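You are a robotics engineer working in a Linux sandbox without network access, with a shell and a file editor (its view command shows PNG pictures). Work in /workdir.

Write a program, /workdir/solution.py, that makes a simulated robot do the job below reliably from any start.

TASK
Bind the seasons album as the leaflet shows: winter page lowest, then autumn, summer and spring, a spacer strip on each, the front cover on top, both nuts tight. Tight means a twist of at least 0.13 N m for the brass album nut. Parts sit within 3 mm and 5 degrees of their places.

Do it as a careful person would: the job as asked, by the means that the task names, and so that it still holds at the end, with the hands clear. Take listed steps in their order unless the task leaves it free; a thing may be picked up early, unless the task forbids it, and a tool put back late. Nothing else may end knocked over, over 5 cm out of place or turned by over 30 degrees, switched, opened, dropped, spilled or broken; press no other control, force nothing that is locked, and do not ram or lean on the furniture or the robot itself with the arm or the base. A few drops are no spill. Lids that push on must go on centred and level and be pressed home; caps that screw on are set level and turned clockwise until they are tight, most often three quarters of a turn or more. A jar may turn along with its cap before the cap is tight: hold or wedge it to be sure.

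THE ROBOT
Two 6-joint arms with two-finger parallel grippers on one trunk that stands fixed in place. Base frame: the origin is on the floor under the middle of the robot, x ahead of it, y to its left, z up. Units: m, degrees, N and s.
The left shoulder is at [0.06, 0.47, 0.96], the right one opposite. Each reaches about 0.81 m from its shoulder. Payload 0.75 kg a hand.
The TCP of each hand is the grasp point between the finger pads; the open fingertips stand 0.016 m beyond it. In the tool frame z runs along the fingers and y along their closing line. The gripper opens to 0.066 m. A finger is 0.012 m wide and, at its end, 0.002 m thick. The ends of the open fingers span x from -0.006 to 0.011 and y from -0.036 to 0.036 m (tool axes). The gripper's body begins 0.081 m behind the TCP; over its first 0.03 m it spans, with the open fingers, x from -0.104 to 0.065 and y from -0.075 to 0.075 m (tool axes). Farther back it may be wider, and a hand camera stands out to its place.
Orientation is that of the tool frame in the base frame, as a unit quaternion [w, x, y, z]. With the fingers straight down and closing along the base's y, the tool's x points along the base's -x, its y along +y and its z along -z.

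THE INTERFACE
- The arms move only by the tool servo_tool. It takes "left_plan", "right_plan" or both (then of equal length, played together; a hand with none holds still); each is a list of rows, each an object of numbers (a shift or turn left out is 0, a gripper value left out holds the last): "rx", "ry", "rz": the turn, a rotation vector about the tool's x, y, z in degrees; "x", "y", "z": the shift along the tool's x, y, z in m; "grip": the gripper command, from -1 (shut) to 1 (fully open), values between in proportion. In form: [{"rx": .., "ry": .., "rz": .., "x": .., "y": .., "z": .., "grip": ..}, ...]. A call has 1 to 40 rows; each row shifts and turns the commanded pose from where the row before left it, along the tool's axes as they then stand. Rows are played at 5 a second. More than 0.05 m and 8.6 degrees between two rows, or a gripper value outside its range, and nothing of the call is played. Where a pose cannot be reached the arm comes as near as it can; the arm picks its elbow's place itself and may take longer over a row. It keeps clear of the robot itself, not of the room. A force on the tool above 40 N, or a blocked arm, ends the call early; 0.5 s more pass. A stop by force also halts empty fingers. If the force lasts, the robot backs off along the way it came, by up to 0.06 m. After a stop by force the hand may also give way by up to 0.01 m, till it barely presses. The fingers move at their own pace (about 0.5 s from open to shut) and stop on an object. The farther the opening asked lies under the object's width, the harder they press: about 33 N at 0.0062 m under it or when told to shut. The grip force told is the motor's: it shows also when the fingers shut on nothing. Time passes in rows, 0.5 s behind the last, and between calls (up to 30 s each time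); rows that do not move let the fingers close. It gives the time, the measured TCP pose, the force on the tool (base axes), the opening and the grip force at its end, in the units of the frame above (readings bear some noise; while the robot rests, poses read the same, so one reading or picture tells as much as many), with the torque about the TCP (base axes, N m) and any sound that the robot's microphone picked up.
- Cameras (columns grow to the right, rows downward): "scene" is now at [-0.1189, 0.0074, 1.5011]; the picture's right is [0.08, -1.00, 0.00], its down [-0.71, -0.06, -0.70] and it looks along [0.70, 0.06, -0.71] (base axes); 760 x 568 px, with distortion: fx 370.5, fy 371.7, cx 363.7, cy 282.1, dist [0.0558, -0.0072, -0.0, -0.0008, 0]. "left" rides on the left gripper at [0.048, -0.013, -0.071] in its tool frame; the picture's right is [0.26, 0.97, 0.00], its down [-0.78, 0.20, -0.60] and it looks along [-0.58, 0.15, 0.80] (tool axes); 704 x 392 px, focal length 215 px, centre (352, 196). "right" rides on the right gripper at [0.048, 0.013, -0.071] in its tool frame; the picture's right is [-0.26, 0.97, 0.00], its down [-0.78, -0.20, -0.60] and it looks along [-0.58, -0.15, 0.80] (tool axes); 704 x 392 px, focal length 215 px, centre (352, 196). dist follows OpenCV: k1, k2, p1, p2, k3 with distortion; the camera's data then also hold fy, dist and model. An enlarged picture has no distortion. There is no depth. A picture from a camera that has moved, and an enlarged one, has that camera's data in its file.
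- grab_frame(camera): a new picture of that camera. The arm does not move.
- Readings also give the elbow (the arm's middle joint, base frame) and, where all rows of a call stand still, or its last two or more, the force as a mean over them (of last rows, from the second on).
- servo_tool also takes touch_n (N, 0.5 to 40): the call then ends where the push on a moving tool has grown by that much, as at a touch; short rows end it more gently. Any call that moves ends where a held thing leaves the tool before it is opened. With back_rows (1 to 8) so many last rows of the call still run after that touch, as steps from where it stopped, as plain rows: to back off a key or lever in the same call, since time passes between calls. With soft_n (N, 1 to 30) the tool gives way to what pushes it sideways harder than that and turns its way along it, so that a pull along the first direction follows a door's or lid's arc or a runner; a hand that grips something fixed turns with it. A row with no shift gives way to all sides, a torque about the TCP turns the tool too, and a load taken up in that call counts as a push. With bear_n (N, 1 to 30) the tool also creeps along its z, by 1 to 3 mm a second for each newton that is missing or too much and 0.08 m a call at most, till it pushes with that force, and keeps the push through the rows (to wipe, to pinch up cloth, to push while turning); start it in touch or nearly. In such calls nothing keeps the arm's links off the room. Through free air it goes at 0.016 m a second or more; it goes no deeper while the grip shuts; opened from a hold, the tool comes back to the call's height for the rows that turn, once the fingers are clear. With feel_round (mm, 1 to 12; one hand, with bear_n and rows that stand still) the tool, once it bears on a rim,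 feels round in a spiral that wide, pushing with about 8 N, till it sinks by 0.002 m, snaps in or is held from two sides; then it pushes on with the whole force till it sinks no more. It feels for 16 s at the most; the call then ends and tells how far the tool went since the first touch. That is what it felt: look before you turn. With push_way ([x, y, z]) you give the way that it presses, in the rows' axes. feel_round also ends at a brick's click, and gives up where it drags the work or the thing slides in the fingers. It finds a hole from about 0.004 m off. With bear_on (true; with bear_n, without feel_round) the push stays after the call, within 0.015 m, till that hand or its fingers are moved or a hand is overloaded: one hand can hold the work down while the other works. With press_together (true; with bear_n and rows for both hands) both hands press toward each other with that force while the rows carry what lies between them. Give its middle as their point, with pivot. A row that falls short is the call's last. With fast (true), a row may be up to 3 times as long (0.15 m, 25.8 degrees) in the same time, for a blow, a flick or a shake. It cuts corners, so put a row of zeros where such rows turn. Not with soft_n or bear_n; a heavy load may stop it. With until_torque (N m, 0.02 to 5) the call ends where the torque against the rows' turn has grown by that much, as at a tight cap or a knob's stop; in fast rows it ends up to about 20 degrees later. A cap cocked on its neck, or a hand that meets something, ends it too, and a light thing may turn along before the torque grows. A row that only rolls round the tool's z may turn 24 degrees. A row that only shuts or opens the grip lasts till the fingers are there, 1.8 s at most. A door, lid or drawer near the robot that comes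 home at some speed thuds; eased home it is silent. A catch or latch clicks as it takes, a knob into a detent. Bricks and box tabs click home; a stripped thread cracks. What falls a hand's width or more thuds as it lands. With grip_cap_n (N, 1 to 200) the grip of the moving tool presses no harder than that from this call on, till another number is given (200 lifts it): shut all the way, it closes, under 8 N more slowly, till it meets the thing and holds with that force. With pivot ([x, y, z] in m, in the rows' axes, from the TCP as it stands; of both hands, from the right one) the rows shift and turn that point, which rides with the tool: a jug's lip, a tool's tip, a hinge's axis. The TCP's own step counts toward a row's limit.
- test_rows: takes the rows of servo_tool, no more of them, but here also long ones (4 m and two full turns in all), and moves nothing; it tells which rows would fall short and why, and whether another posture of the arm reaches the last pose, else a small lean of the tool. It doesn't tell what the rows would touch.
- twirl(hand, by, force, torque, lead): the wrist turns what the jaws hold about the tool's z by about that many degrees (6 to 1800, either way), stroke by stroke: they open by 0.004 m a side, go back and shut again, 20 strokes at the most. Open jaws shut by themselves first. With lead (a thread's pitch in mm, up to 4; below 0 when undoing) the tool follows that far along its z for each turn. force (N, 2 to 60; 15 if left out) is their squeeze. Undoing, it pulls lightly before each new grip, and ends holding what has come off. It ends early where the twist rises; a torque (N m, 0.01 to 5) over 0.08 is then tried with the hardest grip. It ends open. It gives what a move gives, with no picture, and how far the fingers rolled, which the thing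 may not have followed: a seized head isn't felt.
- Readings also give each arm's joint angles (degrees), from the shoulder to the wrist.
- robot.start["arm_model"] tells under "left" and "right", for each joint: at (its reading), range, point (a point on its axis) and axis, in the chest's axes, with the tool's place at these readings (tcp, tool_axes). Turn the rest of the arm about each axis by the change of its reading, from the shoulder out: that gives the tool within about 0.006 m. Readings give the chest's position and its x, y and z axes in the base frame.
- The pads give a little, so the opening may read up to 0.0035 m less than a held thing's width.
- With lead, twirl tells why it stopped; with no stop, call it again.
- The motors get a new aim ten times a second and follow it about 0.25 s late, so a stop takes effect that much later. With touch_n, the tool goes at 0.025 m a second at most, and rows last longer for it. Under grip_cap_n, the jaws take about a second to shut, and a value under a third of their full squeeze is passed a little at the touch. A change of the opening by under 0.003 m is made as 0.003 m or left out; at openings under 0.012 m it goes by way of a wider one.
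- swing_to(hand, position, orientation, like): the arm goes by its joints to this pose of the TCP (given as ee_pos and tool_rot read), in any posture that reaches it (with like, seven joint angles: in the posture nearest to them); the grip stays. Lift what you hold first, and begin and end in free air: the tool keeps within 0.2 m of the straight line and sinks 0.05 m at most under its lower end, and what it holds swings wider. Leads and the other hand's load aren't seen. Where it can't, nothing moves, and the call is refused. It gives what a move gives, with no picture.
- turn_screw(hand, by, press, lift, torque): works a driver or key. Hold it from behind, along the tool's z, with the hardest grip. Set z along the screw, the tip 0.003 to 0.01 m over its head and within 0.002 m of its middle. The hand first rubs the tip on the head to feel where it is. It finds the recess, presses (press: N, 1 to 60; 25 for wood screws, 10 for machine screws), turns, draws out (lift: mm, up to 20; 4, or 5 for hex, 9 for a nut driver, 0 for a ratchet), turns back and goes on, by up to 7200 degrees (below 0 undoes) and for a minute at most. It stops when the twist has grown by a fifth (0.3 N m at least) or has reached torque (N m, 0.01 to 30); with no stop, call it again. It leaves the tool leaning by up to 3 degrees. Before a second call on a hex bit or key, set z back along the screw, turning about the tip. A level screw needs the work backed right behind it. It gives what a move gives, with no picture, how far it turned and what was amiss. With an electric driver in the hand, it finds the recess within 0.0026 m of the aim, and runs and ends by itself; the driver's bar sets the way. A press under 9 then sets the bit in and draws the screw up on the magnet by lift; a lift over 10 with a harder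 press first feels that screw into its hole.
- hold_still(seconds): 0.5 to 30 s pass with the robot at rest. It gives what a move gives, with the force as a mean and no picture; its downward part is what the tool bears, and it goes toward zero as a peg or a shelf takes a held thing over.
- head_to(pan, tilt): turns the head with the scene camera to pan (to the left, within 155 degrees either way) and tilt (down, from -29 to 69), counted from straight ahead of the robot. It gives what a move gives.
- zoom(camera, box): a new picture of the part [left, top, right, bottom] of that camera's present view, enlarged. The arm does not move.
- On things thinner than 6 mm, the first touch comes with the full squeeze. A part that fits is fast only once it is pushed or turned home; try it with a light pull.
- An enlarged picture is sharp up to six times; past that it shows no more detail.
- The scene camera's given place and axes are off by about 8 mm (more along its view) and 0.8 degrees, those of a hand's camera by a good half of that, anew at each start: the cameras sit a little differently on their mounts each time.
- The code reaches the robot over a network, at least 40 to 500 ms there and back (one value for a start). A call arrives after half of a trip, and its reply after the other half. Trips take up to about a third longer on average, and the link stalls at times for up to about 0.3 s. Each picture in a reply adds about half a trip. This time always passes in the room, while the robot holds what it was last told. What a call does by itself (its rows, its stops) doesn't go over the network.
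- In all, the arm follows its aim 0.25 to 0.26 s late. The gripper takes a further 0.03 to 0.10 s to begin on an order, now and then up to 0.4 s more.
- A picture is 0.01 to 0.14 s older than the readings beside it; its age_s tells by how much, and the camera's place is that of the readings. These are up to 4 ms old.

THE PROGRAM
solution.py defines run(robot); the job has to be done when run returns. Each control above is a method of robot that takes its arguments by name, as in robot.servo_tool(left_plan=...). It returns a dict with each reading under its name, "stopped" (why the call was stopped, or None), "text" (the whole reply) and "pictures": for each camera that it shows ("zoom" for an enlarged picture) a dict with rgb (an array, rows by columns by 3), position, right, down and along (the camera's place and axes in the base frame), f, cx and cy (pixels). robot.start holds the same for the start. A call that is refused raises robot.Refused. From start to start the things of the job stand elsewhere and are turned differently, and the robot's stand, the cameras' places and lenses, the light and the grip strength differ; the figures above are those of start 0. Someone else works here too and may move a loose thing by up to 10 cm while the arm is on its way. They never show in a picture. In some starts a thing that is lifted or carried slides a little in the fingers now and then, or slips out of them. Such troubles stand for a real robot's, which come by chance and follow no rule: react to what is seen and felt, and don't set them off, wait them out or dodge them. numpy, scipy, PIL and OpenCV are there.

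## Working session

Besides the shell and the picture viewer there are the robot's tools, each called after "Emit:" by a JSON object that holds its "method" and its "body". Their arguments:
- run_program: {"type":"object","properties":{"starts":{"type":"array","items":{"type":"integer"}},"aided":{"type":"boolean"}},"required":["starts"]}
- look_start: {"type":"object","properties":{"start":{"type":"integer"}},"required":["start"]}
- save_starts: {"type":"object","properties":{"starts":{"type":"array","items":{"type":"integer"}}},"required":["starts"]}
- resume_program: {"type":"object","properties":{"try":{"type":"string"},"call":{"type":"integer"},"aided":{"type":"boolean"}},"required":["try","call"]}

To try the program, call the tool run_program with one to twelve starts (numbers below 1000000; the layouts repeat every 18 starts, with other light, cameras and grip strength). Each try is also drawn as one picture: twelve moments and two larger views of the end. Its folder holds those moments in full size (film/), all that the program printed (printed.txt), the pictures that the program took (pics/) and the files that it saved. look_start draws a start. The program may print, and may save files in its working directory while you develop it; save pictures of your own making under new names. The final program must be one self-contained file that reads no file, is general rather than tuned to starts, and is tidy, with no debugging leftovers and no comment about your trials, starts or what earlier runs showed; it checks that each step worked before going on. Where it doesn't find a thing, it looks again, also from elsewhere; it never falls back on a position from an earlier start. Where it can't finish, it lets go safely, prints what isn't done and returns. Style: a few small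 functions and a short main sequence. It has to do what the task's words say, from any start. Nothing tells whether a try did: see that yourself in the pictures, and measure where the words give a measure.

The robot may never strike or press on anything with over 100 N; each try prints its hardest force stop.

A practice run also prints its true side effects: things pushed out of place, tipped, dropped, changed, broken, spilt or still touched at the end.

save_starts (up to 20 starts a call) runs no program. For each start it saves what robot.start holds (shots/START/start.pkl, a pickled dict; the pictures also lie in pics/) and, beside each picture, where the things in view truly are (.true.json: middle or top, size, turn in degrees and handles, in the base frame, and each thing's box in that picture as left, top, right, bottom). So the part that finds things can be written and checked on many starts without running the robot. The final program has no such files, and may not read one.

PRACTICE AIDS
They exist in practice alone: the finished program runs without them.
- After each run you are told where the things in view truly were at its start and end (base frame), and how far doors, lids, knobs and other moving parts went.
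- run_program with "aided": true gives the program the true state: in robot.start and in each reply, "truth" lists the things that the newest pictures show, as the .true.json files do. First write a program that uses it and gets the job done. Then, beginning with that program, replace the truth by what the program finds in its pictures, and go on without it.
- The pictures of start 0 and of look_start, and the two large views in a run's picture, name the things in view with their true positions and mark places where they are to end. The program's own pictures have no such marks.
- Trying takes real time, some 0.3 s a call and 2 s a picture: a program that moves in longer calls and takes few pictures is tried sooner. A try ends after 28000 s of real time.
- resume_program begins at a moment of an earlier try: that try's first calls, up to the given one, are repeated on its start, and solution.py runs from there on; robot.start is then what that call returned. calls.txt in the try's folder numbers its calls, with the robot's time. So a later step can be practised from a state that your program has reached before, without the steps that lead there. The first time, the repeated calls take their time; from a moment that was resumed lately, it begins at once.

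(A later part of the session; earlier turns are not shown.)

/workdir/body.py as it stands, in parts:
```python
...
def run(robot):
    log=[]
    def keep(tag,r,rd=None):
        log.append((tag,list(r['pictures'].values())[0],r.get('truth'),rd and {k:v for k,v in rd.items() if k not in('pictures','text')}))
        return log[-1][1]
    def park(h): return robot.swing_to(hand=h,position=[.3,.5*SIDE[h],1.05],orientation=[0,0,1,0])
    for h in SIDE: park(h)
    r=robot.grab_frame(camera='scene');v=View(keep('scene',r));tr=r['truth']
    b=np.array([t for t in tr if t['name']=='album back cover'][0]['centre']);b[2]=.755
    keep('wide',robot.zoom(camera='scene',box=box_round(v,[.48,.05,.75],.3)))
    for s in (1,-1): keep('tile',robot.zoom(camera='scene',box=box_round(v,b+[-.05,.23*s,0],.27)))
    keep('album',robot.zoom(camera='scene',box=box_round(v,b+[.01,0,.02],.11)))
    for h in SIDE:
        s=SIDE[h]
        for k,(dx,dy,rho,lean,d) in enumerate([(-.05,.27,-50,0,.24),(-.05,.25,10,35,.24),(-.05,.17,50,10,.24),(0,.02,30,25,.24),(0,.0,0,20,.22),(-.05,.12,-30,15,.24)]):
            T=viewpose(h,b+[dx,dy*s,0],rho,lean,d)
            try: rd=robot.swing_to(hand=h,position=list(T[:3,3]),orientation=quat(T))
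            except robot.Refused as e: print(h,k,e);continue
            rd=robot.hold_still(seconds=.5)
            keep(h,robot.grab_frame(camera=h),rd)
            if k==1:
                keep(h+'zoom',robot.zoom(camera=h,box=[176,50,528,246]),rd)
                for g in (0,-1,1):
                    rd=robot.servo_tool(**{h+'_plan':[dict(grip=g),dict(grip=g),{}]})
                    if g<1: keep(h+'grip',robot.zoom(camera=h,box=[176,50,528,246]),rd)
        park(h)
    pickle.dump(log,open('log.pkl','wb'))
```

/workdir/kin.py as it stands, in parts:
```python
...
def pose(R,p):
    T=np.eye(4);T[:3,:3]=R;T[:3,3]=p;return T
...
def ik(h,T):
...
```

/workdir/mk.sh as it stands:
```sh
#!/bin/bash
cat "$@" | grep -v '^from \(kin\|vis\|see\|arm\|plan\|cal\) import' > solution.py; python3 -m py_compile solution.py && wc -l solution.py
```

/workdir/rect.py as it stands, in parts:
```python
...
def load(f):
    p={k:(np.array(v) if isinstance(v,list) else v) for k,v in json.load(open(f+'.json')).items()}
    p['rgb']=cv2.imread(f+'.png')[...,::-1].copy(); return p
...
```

Emit:
{"method": "run_program", "body": {"starts": [0,1,2,3,4,5,6,7,9,10,13,15], "aided": true}}

```text
start 0: the program crashed; ended at 5 s after 3 calls; force stops 0; side effects: none; picture: runs/008_start0/film.png
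truly, at the start (base frame, m): winter page middle [0.494, 0.385, 0.763], turned -90.0 degrees; spacer strip middle [0.606, -0.085, 0.753], turned -90.0 degrees; autumn page middle [0.606, 0.22, 0.763], turned -90.0 degrees; spacer strip middle [0.606, -0.14, 0.753], turned -90.0 degrees; summer page middle [0.606, 0.385, 0.763], turned -90.0 degrees; spacer strip middle [0.606, -0.195, 0.753], turned -90.0 degrees; spring page middle [0.494, -0.12, 0.763], turned -90.0 degrees; spacer strip middle [0.606, -0.25, 0.753], turned -90.0 degrees; album front cover middle [0.477, 0.161, 0.763], turned 97.0 degrees; brass album nut middle [0.504, -0.24, 0.754], turned -90.0 degrees; brass album nut middle [0.492, -0.288, 0.754], turned 77.0 degrees; album board middle [0.546, 0.05, 0.748], turned -90.0 degrees; album back cover middle [0.606, 0.05, 0.782], turned -90.0 degrees
truly, at the end (base frame, m): winter page middle [0.494, 0.385, 0.763], turned -90.0 degrees; spacer strip middle [0.606, -0.085, 0.753], turned -90.0 degrees; autumn page middle [0.606, 0.22, 0.763], turned -90.0 degrees; spacer strip middle [0.606, -0.14, 0.753], turned -90.0 degrees; summer page middle [0.606, 0.385, 0.763], turned -90.0 degrees; spacer strip middle [0.606, -0.195, 0.753], turned -90.0 degrees; spring page middle [0.494, -0.12, 0.763], turned -90.0 degrees; spacer strip middle [0.606, -0.25, 0.753], turned -90.0 degrees; album front cover middle [0.477, 0.161, 0.763], turned 97.0 degrees; brass album nut middle [0.504, -0.24, 0.754], turned -90.0 degrees; brass album nut middle [0.492, -0.288, 0.754], turned 77.0 degrees; half-made scrapbook page middle [0.54, -0.645, 0.74], its own corners [[0.456, -0.58, 0.74], [0.475, -0.729, 0.74], [0.624, -0.71, 0.74], [0.605, -0.561, 0.74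]], 100% lying open; card offcut middle [0.475, 0.74, 0.741], turned -125.0 degrees
Traceback (most recent call last):
  File "solution.py", line 153, in run
    b=np.array([t for t in tr if t['name']=='album back cover'][0]['centre']);b[2]=.755
               ~~~~~~~~~~~~~~~~~~~~~~~~~~~~~~~~~~~~~~~~~~~~~~~~^^^
IndexError: list index out of range

start 1: the program crashed; ended at 4 s after 3 calls; force stops 0; side effects: none; picture: runs/008_start1/film.png
truly, at the start (base frame, m): winter page middle [0.394, 0.335, 0.763], turned -90.0 degrees; spacer strip middle [0.506, -0.135, 0.753], turned -90.0 degrees; autumn page middle [0.506, 0.17, 0.763], turned -90.0 degrees; spacer strip middle [0.506, -0.19, 0.753], turned -90.0 degrees; summer page middle [0.506, 0.335, 0.763], turned -90.0 degrees; spacer strip middle [0.506, -0.245, 0.753], turned -90.0 degrees; spring page middle [0.394, -0.17, 0.763], turned -90.0 degrees; spacer strip middle [0.506, -0.3, 0.753], turned -90.0 degrees; album front cover middle [0.394, 0.17, 0.764], turned -90.0 degrees; brass album nut middle [0.404, -0.29, 0.754], turned -90.0 degrees; brass album nut middle [0.404, -0.35, 0.754], turned -90.0 degrees; ink pad middle [0.67, 0.42, 0.748], turned -90.0 degrees; album board middle [0.446, 0.0, 0.748], turned -90.0 degrees; album back cover middle [0.506, 0.0, 0.782], turned -90.0 degrees; note card middle [0.617, 0.57, 0.741], turned -90.0 degrees; album leaflet middle [0.674, 0.06, 0.876], turned -90.0 degrees
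truly, at the end (base frame, m): winter page middle [0.394, 0.335, 0.763], turned -90.0 degrees; spacer strip middle [0.506, -0.135, 0.753], turned -90.0 degrees; autumn page middle [0.506, 0.17, 0.763], turned -90.0 degrees; spacer strip middle [0.506, -0.19, 0.753], turned -90.0 degrees; summer page middle [0.506, 0.335, 0.763], turned -90.0 degrees; spacer strip middle [0.506, -0.245, 0.753], turned -90.0 degrees; spring page middle [0.394, -0.17, 0.763], turned -90.0 degrees; spacer strip middle [0.506, -0.3, 0.753], turned -90.0 degrees; album front cover middle [0.394, 0.17, 0.764], turned -90.0 degrees; brass album nut middle [0.404, -0.29, 0.754], turned -90.0 degrees; brass album nut middle [0.404, -0.35, 0.754], turned -90.0 degrees; card offcut middle [0.375, 0.69, 0.741], turned -125.0 degrees; glitter jar middle [0.47, 0.71, 0.768], turned -80.0 degrees; chipboard tag middle [0.594, -0.47, 0.8], turned -90.0 degrees; half-made scrapbook page middle [0.44, -0.695, 0.74], its own corners [[0.356, -0.63, 0.74], [0.374, -0.779, 0.74], [0.523, -0.761, 0.74], [0.505, -0.612, 0.74]], 100% lying open; chipboard tag middle [0.616, -0.47, 0.8], turned -90.0 degrees
Traceback (most recent call last):
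  File "solution.py", line 153, in run
    b=np.array([t for t in tr if t['name']=='album back cover'][0]['centre']);b[2]=.755
               ~~~~~~~~~~~~~~~~~~~~~~~~~~~~~~~~~~~~~~~~~~~~~~~~^^^
IndexError: list index out of range

start 2: the program crashed; ended at 4 s after 3 calls; force stops 0; side effects: none; picture: runs/008_start2/film.png
truly, at the start (base frame, m): winter page middle [0.344, 0.335, 0.763], turned -90.0 degrees; spacer strip middle [0.456, -0.135, 0.753], turned -90.0 degrees; autumn page middle [0.456, 0.17, 0.763], turned -90.0 degrees; spacer strip middle [0.456, -0.19, 0.753], turned -90.0 degrees; summer page middle [0.456, 0.335, 0.763], turned -90.0 degrees; spacer strip middle [0.456, -0.245, 0.753], turned -90.0 degrees; spring page middle [0.344, -0.17, 0.763], turned -90.0 degrees; spacer strip middle [0.447, -0.319, 0.753], turned -45.0 degrees; album front cover middle [0.344, 0.17, 0.764], turned -90.0 degrees; brass album nut middle [0.354, -0.29, 0.754], turned -90.0 degrees; brass album nut middle [0.354, -0.35, 0.754], turned -90.0 degrees; album board middle [0.396, 0.0, 0.748], turned -90.0 degrees; album back cover middle [0.456, 0.0, 0.782], turned -90.0 degrees; word stamp middle [0.57, -0.23, 0.777], turned -90.0 degrees; album leaflet middle [0.624, 0.06, 0.876], turned -90.0 degrees; craft mat middle [0.62, 0.02, 0.741], turned -90.0 degrees
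truly, at the end (base frame, m): winter page middle [0.344, 0.335, 0.763], turned -90.0 degrees; spacer strip middle [0.456, -0.135, 0.753], turned -90.0 degrees; autumn page middle [0.456, 0.17, 0.763], turned -90.0 degrees; spacer strip middle [0.456, -0.19, 0.753], turned -90.0 degrees; summer page middle [0.456, 0.335, 0.763], turned -90.0 degrees; spacer strip middle [0.456, -0.245, 0.753], turned -90.0 degrees; spring page middle [0.344, -0.17, 0.763], turned -90.0 degrees; spacer strip middle [0.447, -0.319, 0.753], turned -45.0 degrees; album front cover middle [0.344, 0.17, 0.764], turned -90.0 degrees; brass album nut middle [0.354, -0.29, 0.754], turned -90.0 degrees; brass album nut middle [0.354, -0.35, 0.754], turned -90.0 degrees; chipboard tag middle [0.544, -0.47, 0.8], turned -90.0 degrees; card offcut middle [0.325, 0.69, 0.741], turned -125.0 degrees; chipboard tag middle [0.566, -0.47, 0.8], turned -90.0 degrees; glitter jar middle [0.42, 0.71, 0.768], turned -80.0 degrees; half-made scrapbook page middle [0.39, -0.695, 0.74], its own corners [[0.306, -0.63, 0.74], [0.324, -0.779, 0.74], [0.473, -0.76, 0.74], [0.455, -0.612, 0.74]], 100% lying open
Traceback (most recent call last):
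  File "solution.py", line 153, in run
    b=np.array([t for t in tr if t['name']=='album back cover'][0]['centre']);b[2]=.755
               ~~~~~~~~~~~~~~~~~~~~~~~~~~~~~~~~~~~~~~~~~~~~~~~~^^^
IndexError: list index out of range

start 3: the program crashed; ended at 4 s after 3 calls; force stops 0; side effects: none; picture: runs/008_start3/film.png
truly, at the start (base frame, m): winter page middle [0.394, 0.285, 0.763], turned -90.0 degrees; spacer strip middle [0.506, -0.185, 0.753], turned -90.0 degrees; autumn page middle [0.506, 0.12, 0.763], turned -90.0 degrees; spacer strip middle [0.506, -0.24, 0.753], turned -90.0 degrees; summer page middle [0.506, 0.285, 0.763], turned -90.0 degrees; spacer strip middle [0.506, -0.295, 0.753], turned -90.0 degrees; spring page middle [0.394, -0.22, 0.763], turned -90.0 degrees; spacer strip middle [0.506, -0.35, 0.753], turned -90.0 degrees; album front cover middle [0.394, 0.12, 0.764], turned -90.0 degrees; brass album nut middle [0.404, -0.34, 0.754], turned -90.0 degrees; brass album nut middle [0.404, -0.4, 0.754], turned -90.0 degrees; album board middle [0.446, -0.05, 0.748], turned -90.0 degrees; album back cover middle [0.506, -0.05, 0.782], turned -90.0 degrees; album leaflet middle [0.674, 0.01, 0.876], turned -90.0 degrees; ink pad middle [0.67, 0.37, 0.748], turned -90.0 degrees; word stamp middle [0.62, -0.28, 0.777], turned -90.0 degrees
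truly, at the end (base frame, m): winter page middle [0.394, 0.285, 0.763], turned -90.0 degrees; spacer strip middle [0.506, -0.185, 0.753], turned -90.0 degrees; autumn page middle [0.506, 0.12, 0.763], turned -90.0 degrees; spacer strip middle [0.506, -0.24, 0.753], turned -90.0 degrees; summer page middle [0.506, 0.285, 0.763], turned -90.0 degrees; spacer strip middle [0.506, -0.295, 0.753], turned -90.0 degrees; spring page middle [0.394, -0.22, 0.763], turned -90.0 degrees; spacer strip middle [0.506, -0.35, 0.753], turned -90.0 degrees; album front cover middle [0.394, 0.12, 0.764], turned -90.0 degrees; brass album nut middle [0.404, -0.34, 0.754], turned -90.0 degrees; brass album nut middle [0.404, -0.4, 0.754], turned -90.0 degrees; card offcut middle [0.375, 0.64, 0.741], turned -125.0 degrees; glitter jar middle [0.47, 0.66, 0.768], turned -80.0 degrees; chipboard tag middle [0.594, -0.52, 0.8], turned -90.0 degrees; glue bottle middle [0.55, 0.65, 0.8], turned -110.0 degrees; chipboard tag middle [0.616, -0.52, 0.8], turned -90.0 degrees
Traceback (most recent call last):
  File "solution.py", line 153, in run
    b=np.array([t for t in tr if t['name']=='album back cover'][0]['centre']);b[2]=.755
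               ~~~~~~~~~~~~~~~~~~~~~~~~~~~~~~~~~~~~~~~~~~~~~~~~^^^
IndexError: list index out of range

start 4: the program crashed; ended at 4 s after 3 calls; force stops 0; side effects: none; picture: runs/008_start4/film.png
truly, at the start (base frame, m): winter page middle [0.444, 0.285, 0.763], turned -90.0 degrees; spacer strip middle [0.556, -0.185, 0.753], turned -90.0 degrees; autumn page middle [0.556, 0.12, 0.763], turned -90.0 degrees; spacer strip middle [0.556, -0.24, 0.753], turned -90.0 degrees; summer page middle [0.556, 0.285, 0.763], turned -90.0 degrees; spacer strip middle [0.556, -0.295, 0.753], turned -90.0 degrees; spring page middle [0.444, -0.22, 0.763], turned -90.0 degrees; spacer strip middle [0.556, -0.35, 0.753], turned -90.0 degrees; album front cover middle [0.444, 0.12, 0.764], turned -90.0 degrees; brass album nut middle [0.436, -0.344, 0.754], turned 14.0 degrees; brass album nut middle [0.454, -0.4, 0.754], turned -90.0 degrees; album board middle [0.496, -0.05, 0.748], turned -90.0 degrees; album back cover middle [0.556, -0.05, 0.782], turned -90.0 degrees; album leaflet middle [0.724, 0.01, 0.876], turned -90.0 degrees; ink pad middle [0.72, 0.37, 0.748], turned -90.0 degrees; craft mat middle [0.72, -0.03, 0.741], turned -90.0 degrees
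truly, at the end (base frame, m): winter page middle [0.444, 0.285, 0.763], turned -90.0 degrees; spacer strip middle [0.556, -0.185, 0.753], turned -90.0 degrees; autumn page middle [0.556, 0.12, 0.763], turned -90.0 degrees; spacer strip middle [0.556, -0.24, 0.753], turned -90.0 degrees; summer page middle [0.556, 0.285, 0.763], turned -90.0 degrees; spacer strip middle [0.556, -0.295, 0.753], turned -90.0 degrees; spring page middle [0.444, -0.22, 0.763], turned -90.0 degrees; spacer strip middle [0.556, -0.35, 0.753], turned -90.0 degrees; album front cover middle [0.444, 0.12, 0.764], turned -90.0 degrees; brass album nut middle [0.436, -0.344, 0.754], turned 14.0 degrees; brass album nut middle [0.454, -0.4, 0.754], turned -90.0 degrees; card offcut middle [0.425, 0.64, 0.741], turned -125.0 degrees; glitter jar middle [0.52, 0.66, 0.768], turned -80.0 degrees; glue bottle middle [0.6, 0.65, 0.8], turned -110.0 degrees; chipboard tag middle [0.644, -0.52, 0.8], turned -90.0 degrees; half-made scrapbook page middle [0.49, -0.745, 0.74], its own corners [[0.406, -0.68, 0.74], [0.424, -0.829, 0.74], [0.573, -0.811, 0.74], [0.555, -0.662, 0.74]], 100% lying open
Traceback (most recent call last):
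  File "solution.py", line 153, in run
    b=np.array([t for t in tr if t['name']=='album back cover'][0]['centre']);b[2]=.755
               ~~~~~~~~~~~~~~~~~~~~~~~~~~~~~~~~~~~~~~~~~~~~~~~~^^^
IndexError: list index out of range

start 5: the program crashed; ended at 4 s after 3 calls; force stops 0; side effects: none; picture: runs/008_start5/film.png
truly, at the start (base frame, m): winter page middle [0.394, 0.485, 0.763], turned -90.0 degrees; spacer strip middle [0.506, 0.015, 0.753], turned -90.0 degrees; autumn page middle [0.506, 0.32, 0.763], turned -90.0 degrees; spacer strip middle [0.506, -0.04, 0.753], turned -90.0 degrees; summer page middle [0.506, 0.485, 0.763], turned -90.0 degrees; spacer strip middle [0.506, -0.095, 0.753], turned -90.0 degrees; spring page middle [0.394, -0.02, 0.763], turned -90.0 degrees; spacer strip middle [0.506, -0.15, 0.753], turned -90.0 degrees; album front cover middle [0.394, 0.32, 0.764], turned -90.0 degrees; brass album nut middle [0.404, -0.14, 0.754], turned -90.0 degrees; brass album nut middle [0.407, -0.177, 0.754], turned -90.0 degrees; album board middle [0.446, 0.15, 0.748], turned -90.0 degrees; album back cover middle [0.506, 0.15, 0.782], turned -90.0 degrees; word stamp middle [0.62, -0.08, 0.777], turned -90.0 degrees; word stamp middle [0.62, -0.18, 0.777], turned -90.0 degrees; ink pad middle [0.67, 0.57, 0.748], turned -90.0 degrees
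truly, at the end (base frame, m): winter page middle [0.394, 0.485, 0.763], turned -90.0 degrees; spacer strip middle [0.506, 0.015, 0.753], turned -90.0 degrees; autumn page middle [0.506, 0.32, 0.763], turned -90.0 degrees; spacer strip middle [0.506, -0.04, 0.753], turned -90.0 degrees; summer page middle [0.506, 0.485, 0.763], turned -90.0 degrees; spacer strip middle [0.506, -0.095, 0.753], turned -90.0 degrees; spring page middle [0.394, -0.02, 0.763], turned -90.0 degrees; spacer strip middle [0.506, -0.15, 0.753], turned -90.0 degrees; album front cover middle [0.394, 0.32, 0.764], turned -90.0 degrees; brass album nut middle [0.404, -0.14, 0.754], turned -90.0 degrees; brass album nut middle [0.407, -0.177, 0.754], turned -90.0 degrees; half-made scrapbook page middle [0.44, -0.545, 0.74], its own corners [[0.356, -0.48, 0.74], [0.374, -0.629, 0.74], [0.523, -0.611, 0.74], [0.505, -0.462, 0.74]], 100% lying open; flat card middle [0.609, -0.49, 0.8], turned 0.0 degrees; flat card middle [0.631, -0.49, 0.8], turned 0.0 degrees; chipboard tag middle [0.594, -0.32, 0.8], turned -90.0 degrees; flat card middle [0.647, -0.49, 0.8], turned 180.0 degrees
Traceback (most recent call last):
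  File "solution.py", line 153, in run
    b=np.array([t for t in tr if t['name']=='album back cover'][0]['centre']);b[2]=.755
               ~~~~~~~~~~~~~~~~~~~~~~~~~~~~~~~~~~~~~~~~~~~~~~~~^^^
IndexError: list index out of range

start 6: the program crashed; ended at 4 s after 3 calls; force stops 0; side effects: none; picture: runs/008_start6/film.png
truly, at the start (base frame, m): winter page middle [0.344, 0.285, 0.763], turned -90.0 degrees; spacer strip middle [0.456, -0.185, 0.753], turned -90.0 degrees; autumn page middle [0.456, 0.12, 0.763], turned -90.0 degrees; spacer strip middle [0.456, -0.24, 0.753], turned -90.0 degrees; summer page middle [0.456, 0.285, 0.763], turned -90.0 degrees; spacer strip middle [0.456, -0.295, 0.753], turned -90.0 degrees; spring page middle [0.344, -0.22, 0.763], turned -90.0 degrees; spacer strip middle [0.456, -0.35, 0.753], turned -90.0 degrees; album front cover middle [0.344, 0.12, 0.764], turned -90.0 degrees; brass album nut middle [0.354, -0.34, 0.754], turned -90.0 degrees; brass album nut middle [0.354, -0.4, 0.754], turned -90.0 degrees; album board middle [0.396, -0.05, 0.748], turned -90.0 degrees; album back cover middle [0.456, -0.05, 0.782], turned -90.0 degrees; album leaflet middle [0.624, 0.01, 0.876], turned -90.0 degrees; word stamp middle [0.57, -0.28, 0.777], turned -90.0 degrees; craft mat middle [0.62, -0.03, 0.741], turned -90.0 degrees
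truly, at the end (base frame, m): winter page middle [0.344, 0.285, 0.763], turned -90.0 degrees; spacer strip middle [0.456, -0.185, 0.753], turned -90.0 degrees; autumn page middle [0.456, 0.12, 0.763], turned -90.0 degrees; spacer strip middle [0.456, -0.24, 0.753], turned -90.0 degrees; summer page middle [0.456, 0.285, 0.763], turned -90.0 degrees; spacer strip middle [0.456, -0.295, 0.753], turned -90.0 degrees; spring page middle [0.344, -0.22, 0.763], turned -90.0 degrees; spacer strip middle [0.456, -0.35, 0.753], turned -90.0 degrees; album front cover middle [0.344, 0.12, 0.764], turned -90.0 degrees; brass album nut middle [0.354, -0.34, 0.754], turned -90.0 degrees; brass album nut middle [0.354, -0.4, 0.754], turned -90.0 degrees; card offcut middle [0.325, 0.64, 0.741], turned -125.0 degrees; glitter jar middle [0.42, 0.66, 0.768], turned -80.0 degrees; chipboard tag middle [0.545, -0.52, 0.8], turned -90.0 degrees; glue bottle middle [0.5, 0.65, 0.8], turned -110.0 degrees; chipboard tag middle [0.567, -0.52, 0.8], turned -90.0 degrees
Traceback (most recent call last):
  File "solution.py", line 153, in run
    b=np.array([t for t in tr if t['name']=='album back cover'][0]['centre']);b[2]=.755
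               ~~~~~~~~~~~~~~~~~~~~~~~~~~~~~~~~~~~~~~~~~~~~~~~~^^^
IndexError: list index out of range

start 7: the program crashed; ended at 4 s after 3 calls; force stops 0; side effects: none; picture: runs/008_start7/film.png
truly, at the start (base frame, m): winter page middle [0.344, 0.385, 0.763], turned -90.0 degrees; spacer strip middle [0.456, -0.085, 0.753], turned -90.0 degrees; autumn page middle [0.456, 0.22, 0.763], turned -90.0 degrees; spacer strip middle [0.456, -0.131, 0.753], turned -94.0 degrees; summer page middle [0.456, 0.385, 0.763], turned -90.0 degrees; spacer strip middle [0.456, -0.195, 0.753], turned -90.0 degrees; spring page middle [0.344, -0.12, 0.763], turned -90.0 degrees; spacer strip middle [0.456, -0.25, 0.753], turned -90.0 degrees; album front cover middle [0.344, 0.22, 0.764], turned -90.0 degrees; brass album nut middle [0.354, -0.24, 0.754], turned -90.0 degrees; brass album nut middle [0.354, -0.3, 0.754], turned -90.0 degrees; album board middle [0.396, 0.05, 0.748], turned -90.0 degrees; album back cover middle [0.456, 0.05, 0.782], turned -90.0 degrees; word stamp middle [0.57, -0.18, 0.777], turned -90.0 degrees; album leaflet middle [0.624, 0.11, 0.876], turned -90.0 degrees; craft mat middle [0.62, 0.07, 0.741], turned -90.0 degrees
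truly, at the end (base frame, m): winter page middle [0.344, 0.385, 0.763], turned -90.0 degrees; spacer strip middle [0.456, -0.085, 0.753], turned -90.0 degrees; autumn page middle [0.456, 0.22, 0.763], turned -90.0 degrees; spacer strip middle [0.456, -0.131, 0.753], turned -94.0 degrees; summer page middle [0.456, 0.385, 0.763], turned -90.0 degrees; spacer strip middle [0.456, -0.195, 0.753], turned -90.0 degrees; spring page middle [0.344, -0.12, 0.763], turned -90.0 degrees; spacer strip middle [0.456, -0.25, 0.753], turned -90.0 degrees; album front cover middle [0.344, 0.22, 0.764], turned -90.0 degrees; brass album nut middle [0.354, -0.24, 0.754], turned -90.0 degrees; brass album nut middle [0.354, -0.3, 0.754], turned -90.0 degrees; half-made scrapbook page middle [0.39, -0.645, 0.74], its own corners [[0.306, -0.58, 0.74], [0.324, -0.729, 0.74], [0.473, -0.71, 0.74], [0.455, -0.562, 0.74]], 100% lying open; chipboard tag middle [0.544, -0.42, 0.8], turned -90.0 degrees; flat card middle [0.559, -0.59, 0.8], turned 0.0 degrees; chipboard tag middle [0.566, -0.42, 0.8], turned -90.0 degrees; flat card middle [0.581, -0.59, 0.8], turned 0.0 degrees
Traceback (most recent call last):
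  File "solution.py", line 153, in run
    b=np.array([t for t in tr if t['name']=='album back cover'][0]['centre']);b[2]=.755
               ~~~~~~~~~~~~~~~~~~~~~~~~~~~~~~~~~~~~~~~~~~~~~~~~^^^
IndexError: list index out of range

start 9: the program crashed; ended at 4 s after 3 calls; force stops 0; side effects: none; picture: runs/008_start9/film.png
truly, at the start (base frame, m): winter page middle [0.394, 0.435, 0.763], turned -90.0 degrees; spacer strip middle [0.506, -0.035, 0.753], turned -90.0 degrees; autumn page middle [0.506, 0.27, 0.763], turned -90.0 degrees; spacer strip middle [0.506, -0.09, 0.753], turned -90.0 degrees; summer page middle [0.506, 0.435, 0.763], turned -90.0 degrees; spacer strip middle [0.506, -0.145, 0.753], turned -90.0 degrees; spring page middle [0.394, -0.07, 0.763], turned -90.0 degrees; spacer strip middle [0.512, -0.216, 0.753], turned -82.0 degrees; album front cover middle [0.394, 0.27, 0.764], turned -90.0 degrees; brass album nut middle [0.404, -0.19, 0.754], turned -90.0 degrees; brass album nut middle [0.42, -0.242, 0.754], turned -95.0 degrees; album board middle [0.446, 0.1, 0.748], turned -90.0 degrees; album back cover middle [0.506, 0.1, 0.782], turned -90.0 degrees; word stamp middle [0.62, -0.13, 0.777], turned -90.0 degrees; album leaflet middle [0.674, 0.16, 0.876], turned -90.0 degrees; word stamp middle [0.62, -0.23, 0.777], turned -90.0 degrees
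truly, at the end (base frame, m): winter page middle [0.394, 0.435, 0.763], turned -90.0 degrees; spacer strip middle [0.506, -0.035, 0.753], turned -90.0 degrees; autumn page middle [0.506, 0.27, 0.763], turned -90.0 degrees; spacer strip middle [0.506, -0.09, 0.753], turned -90.0 degrees; summer page middle [0.506, 0.435, 0.763], turned -90.0 degrees; spacer strip middle [0.506, -0.145, 0.753], turned -90.0 degrees; spring page middle [0.394, -0.07, 0.763], turned -90.0 degrees; spacer strip middle [0.512, -0.216, 0.753], turned -82.0 degrees; album front cover middle [0.394, 0.27, 0.764], turned -90.0 degrees; brass album nut middle [0.404, -0.19, 0.754], turned -90.0 degrees; brass album nut middle [0.42, -0.242, 0.754], turned -95.0 degrees; half-made scrapbook page middle [0.44, -0.595, 0.74], its own corners [[0.356, -0.53, 0.74], [0.374, -0.679, 0.74], [0.523, -0.661, 0.74], [0.505, -0.512, 0.74]], 100% lying open; flat card middle [0.609, -0.54, 0.8], turned 0.0 degrees; chipboard tag middle [0.594, -0.37, 0.8], turned -90.0 degrees; flat card middle [0.631, -0.54, 0.8], turned 0.0 degrees; chipboard tag middle [0.616, -0.37, 0.8], turned -90.0 degrees
Traceback (most recent call last):
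  File "solution.py", line 153, in run
    b=np.array([t for t in tr if t['name']=='album back cover'][0]['centre']);b[2]=.755
               ~~~~~~~~~~~~~~~~~~~~~~~~~~~~~~~~~~~~~~~~~~~~~~~~^^^
IndexError: list index out of range

start 10: the program crashed; ended at 4 s after 3 calls; force stops 0; side effects: none; picture: runs/008_start10/film.png
truly, at the start (base frame, m): winter page middle [0.294, 0.285, 0.763], turned -90.0 degrees; spacer strip middle [0.406, -0.185, 0.753], turned -90.0 degrees; autumn page middle [0.406, 0.12, 0.763], turned -90.0 degrees; spacer strip middle [0.406, -0.24, 0.753], turned -90.0 degrees; summer page middle [0.406, 0.285, 0.763], turned -90.0 degrees; spacer strip middle [0.406, -0.295, 0.753], turned -90.0 degrees; spring page middle [0.294, -0.22, 0.763], turned -90.0 degrees; spacer strip middle [0.406, -0.35, 0.753], turned -90.0 degrees; album front cover middle [0.294, 0.12, 0.764], turned -90.0 degrees; brass album nut middle [0.304, -0.34, 0.754], turned -90.0 degrees; brass album nut middle [0.304, -0.4, 0.754], turned -90.0 degrees; album board middle [0.346, -0.05, 0.748], turned -90.0 degrees; album back cover middle [0.406, -0.05, 0.782], turned -90.0 degrees; album leaflet middle [0.574, 0.01, 0.876], turned -90.0 degrees; word stamp middle [0.52, -0.28, 0.777], turned -90.0 degrees; craft mat middle [0.57, -0.03, 0.741], turned -90.0 degrees
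truly, at the end (base frame, m): winter page middle [0.294, 0.285, 0.763], turned -90.0 degrees; spacer strip middle [0.406, -0.185, 0.753], turned -90.0 degrees; autumn page middle [0.406, 0.12, 0.763], turned -90.0 degrees; spacer strip middle [0.406, -0.24, 0.753], turned -90.0 degrees; summer page middle [0.406, 0.285, 0.763], turned -90.0 degrees; spacer strip middle [0.406, -0.295, 0.753], turned -90.0 degrees; spring page middle [0.294, -0.22, 0.763], turned -90.0 degrees; spacer strip middle [0.406, -0.35, 0.753], turned -90.0 degrees; album front cover middle [0.294, 0.12, 0.764], turned -90.0 degrees; brass album nut middle [0.304, -0.34, 0.754], turned -90.0 degrees; brass album nut middle [0.304, -0.4, 0.754], turned -90.0 degrees; chipboard tag middle [0.495, -0.52, 0.8], turned -90.0 degrees; glitter jar middle [0.37, 0.66, 0.768], turned -80.0 degrees; chipboard tag middle [0.517, -0.52, 0.8], turned -90.0 degrees; glue bottle middle [0.45, 0.65, 0.8], turned -110.0 degrees; card offcut middle [0.275, 0.64, 0.741], turned -125.0 degrees
Traceback (most recent call last):
  File "solution.py", line 153, in run
    b=np.array([t for t in tr if t['name']=='album back cover'][0]['centre']);b[2]=.755
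               ~~~~~~~~~~~~~~~~~~~~~~~~~~~~~~~~~~~~~~~~~~~~~~~~^^^
IndexError: list index out of range

start 13: the program crashed; ended at 5 s after 3 calls; force stops 0; side effects: none; picture: runs/008_start13/film.png
truly, at the start (base frame, m): winter page middle [0.444, 0.435, 0.763], turned -90.0 degrees; spacer strip middle [0.556, -0.035, 0.753], turned -90.0 degrees; autumn page middle [0.556, 0.27, 0.763], turned -90.0 degrees; spacer strip middle [0.556, -0.09, 0.753], turned -90.0 degrees; summer page middle [0.556, 0.435, 0.763], turned -90.0 degrees; spacer strip middle [0.556, -0.145, 0.753], turned -90.0 degrees; spring page middle [0.444, -0.07, 0.763], turned -90.0 degrees; spacer strip middle [0.556, -0.2, 0.753], turned -90.0 degrees; album front cover middle [0.428, 0.286, 0.764], turned 92.0 degrees; brass album nut middle [0.454, -0.19, 0.754], turned -90.0 degrees; brass album nut middle [0.441, -0.268, 0.754], turned 159.0 degrees; album board middle [0.496, 0.1, 0.748], turned -90.0 degrees; album back cover middle [0.556, 0.1, 0.782], turned -90.0 degrees; album leaflet middle [0.724, 0.16, 0.876], turned -90.0 degrees; ink pad middle [0.72, 0.52, 0.748], turned -90.0 degrees
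truly, at the end (base frame, m): winter page middle [0.444, 0.435, 0.763], turned -90.0 degrees; spacer strip middle [0.556, -0.035, 0.753], turned -90.0 degrees; autumn page middle [0.556, 0.27, 0.763], turned -90.0 degrees; spacer strip middle [0.556, -0.09, 0.753], turned -90.0 degrees; summer page middle [0.556, 0.435, 0.763], turned -90.0 degrees; spacer strip middle [0.556, -0.145, 0.753], turned -90.0 degrees; spring page middle [0.444, -0.07, 0.763], turned -90.0 degrees; spacer strip middle [0.556, -0.2, 0.753], turned -90.0 degrees; album front cover middle [0.428, 0.286, 0.764], turned 92.0 degrees; brass album nut middle [0.454, -0.19, 0.754], turned -90.0 degrees; brass album nut middle [0.441, -0.268, 0.754], turned 159.0 degrees; half-made scrapbook page middle [0.49, -0.595, 0.74], its own corners [[0.406, -0.53, 0.74], [0.425, -0.679, 0.74], [0.574, -0.66, 0.74], [0.555, -0.511, 0.74]], 100% lying open; flat card middle [0.659, -0.54, 0.8], turned 0.0 degrees; chipboard tag middle [0.645, -0.37, 0.8], turned -90.0 degrees; card offcut middle [0.425, 0.79, 0.741], turned -125.0 degrees
Traceback (most recent call last):
  File "solution.py", line 153, in run
    b=np.array([t for t in tr if t['name']=='album back cover'][0]['centre']);b[2]=.755
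               ~~~~~~~~~~~~~~~~~~~~~~~~~~~~~~~~~~~~~~~~~~~~~~~~^^^
IndexError: list index out of range

start 15: the program crashed; ended at 5 s after 3 calls; force stops 0; side effects: none; picture: runs/008_start15/film.png
truly, at the start (base frame, m): winter page middle [0.394, 0.335, 0.763], turned -90.0 degrees; spacer strip middle [0.506, -0.135, 0.753], turned -90.0 degrees; autumn page middle [0.506, 0.17, 0.763], turned -90.0 degrees; spacer strip middle [0.506, -0.19, 0.753], turned -90.0 degrees; summer page middle [0.506, 0.335, 0.763], turned -90.0 degrees; spacer strip middle [0.506, -0.245, 0.753], turned -90.0 degrees; spring page middle [0.394, -0.17, 0.763], turned -90.0 degrees; spacer strip middle [0.506, -0.3, 0.753], turned -90.0 degrees; album front cover middle [0.38, 0.139, 0.763], turned -1.0 degrees; brass album nut middle [0.404, -0.29, 0.754], turned -90.0 degrees; brass album nut middle [0.404, -0.35, 0.754], turned -90.0 degrees; album board middle [0.446, 0.0, 0.748], turned -90.0 degrees; album back cover middle [0.506, 0.0, 0.782], turned -90.0 degrees; word stamp middle [0.62, -0.23, 0.777], turned -90.0 degrees; album leaflet middle [0.674, 0.06, 0.876], turned -90.0 degrees; craft mat middle [0.67, 0.02, 0.741], turned -90.0 degrees
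truly, at the end (base frame, m): winter page middle [0.394, 0.335, 0.763], turned -90.0 degrees; spacer strip middle [0.506, -0.135, 0.753], turned -90.0 degrees; autumn page middle [0.506, 0.17, 0.763], turned -90.0 degrees; spacer strip middle [0.506, -0.19, 0.753], turned -90.0 degrees; summer page middle [0.506, 0.335, 0.763], turned -90.0 degrees; spacer strip middle [0.506, -0.245, 0.753], turned -90.0 degrees; spring page middle [0.394, -0.17, 0.763], turned -90.0 degrees; spacer strip middle [0.506, -0.3, 0.753], turned -90.0 degrees; album front cover middle [0.38, 0.139, 0.763], turned -1.0 degrees; brass album nut middle [0.404, -0.29, 0.754], turned -90.0 degrees; brass album nut middle [0.404, -0.35, 0.754], turned -90.0 degrees; card offcut middle [0.375, 0.69, 0.741], turned -125.0 degrees; chipboard tag middle [0.595, -0.47, 0.8], turned -90.0 degrees; glitter jar middle [0.47, 0.71, 0.768], turned -80.0 degrees; half-made scrapbook page middle [0.44, -0.695, 0.74], its own corners [[0.356, -0.63, 0.74], [0.375, -0.779, 0.74], [0.524, -0.76, 0.74], [0.505, -0.611, 0.74]], 100% lying open; chipboard tag middle [0.617, -0.47, 0.8], turned -90.0 degrees
Traceback (most recent call last):
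  File "solution.py", line 153, in run
    b=np.array([t for t in tr if t['name']=='album back cover'][0]['centre']);b[2]=.755
               ~~~~~~~~~~~~~~~~~~~~~~~~~~~~~~~~~~~~~~~~~~~~~~~~^^^
IndexError: list index out of range
```

```bash
cd /workdir && rm -rf runs/008_* && sed -i "s/;tr=r\['truth'\]/;tr=robot.start['truth']/" body.py && ./mk.sh kin.py vis.py body.py && python3 - <<'E'
import pickle,numpy as np,solution as S
class R:
    class Refused(Exception):pass
    start=pickle.load(open('shots/0/start.pkl','rb'))
    start['truth']=[dict(name='album back cover',centre=[.606,.05,.78])]
    def __getattr__(s,n):
        def f(**k):
            if n=='swing_to': print(k['hand'],np.round(k['position'],3),np.degrees(S.ik(k['hand'],S.pose(S.Rot.from_quat(np.roll(k['orientation'],-1)).as_matrix(),k['position']))).round())
            return dict(pictures={'scene':s.start['pictures']['scene']})
        return f
S.run(R())
E
rm log.pkl
```

```text
171 solution.py
left [0.3  0.5  1.05] [  7. -22. 114.   0.  88.   7.]
right [ 0.3  -0.5   1.05] [ -7. -22. 114.   0.  88.  -7.]
left [0.559 0.345 0.914] [-14.  35.  66.  -0.  79.  53.]
left [0.45  0.33  0.875] [-24.   6. 129.  39.  14. -50.]
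left [0.506 0.212 0.907] [-33.  31.  75.   9.  69. -59.]
left [0.521 0.092 0.889] [-44.  40.  66.  18.  56. -46.]
left [0.564 0.099 0.88 ] [-36.  48.  52.  -1.  60.   2.]
left [0.537 0.231 0.902] [-23.  31.  76. -11.  61.  42.]
left [0.3  0.5  1.05] [  7. -22. 114.   0.  88.   7.]
right [ 0.562 -0.25   0.913] [ 23.  42.  53.   2.  83. -54.]
right [ 0.457 -0.247  0.875] [ 33.  12. 120. -32.  16.  42.]
right [ 0.505 -0.12   0.907] [41. 43. 54. -8. 78. 57.]
right [ 0.506 -0.005  0.876] [ 52.  49.  55. -26.  53.  51.]
right [ 0.551 -0.02   0.875] [42. 50. 53.  1. 46. -2.]
right [ 0.546 -0.133  0.902] [ 32.  44.  53.  10.  71. -39.]
right [ 0.3  -0.5   1.05] [ -7. -22. 114.   0.  88.  -7.]
```

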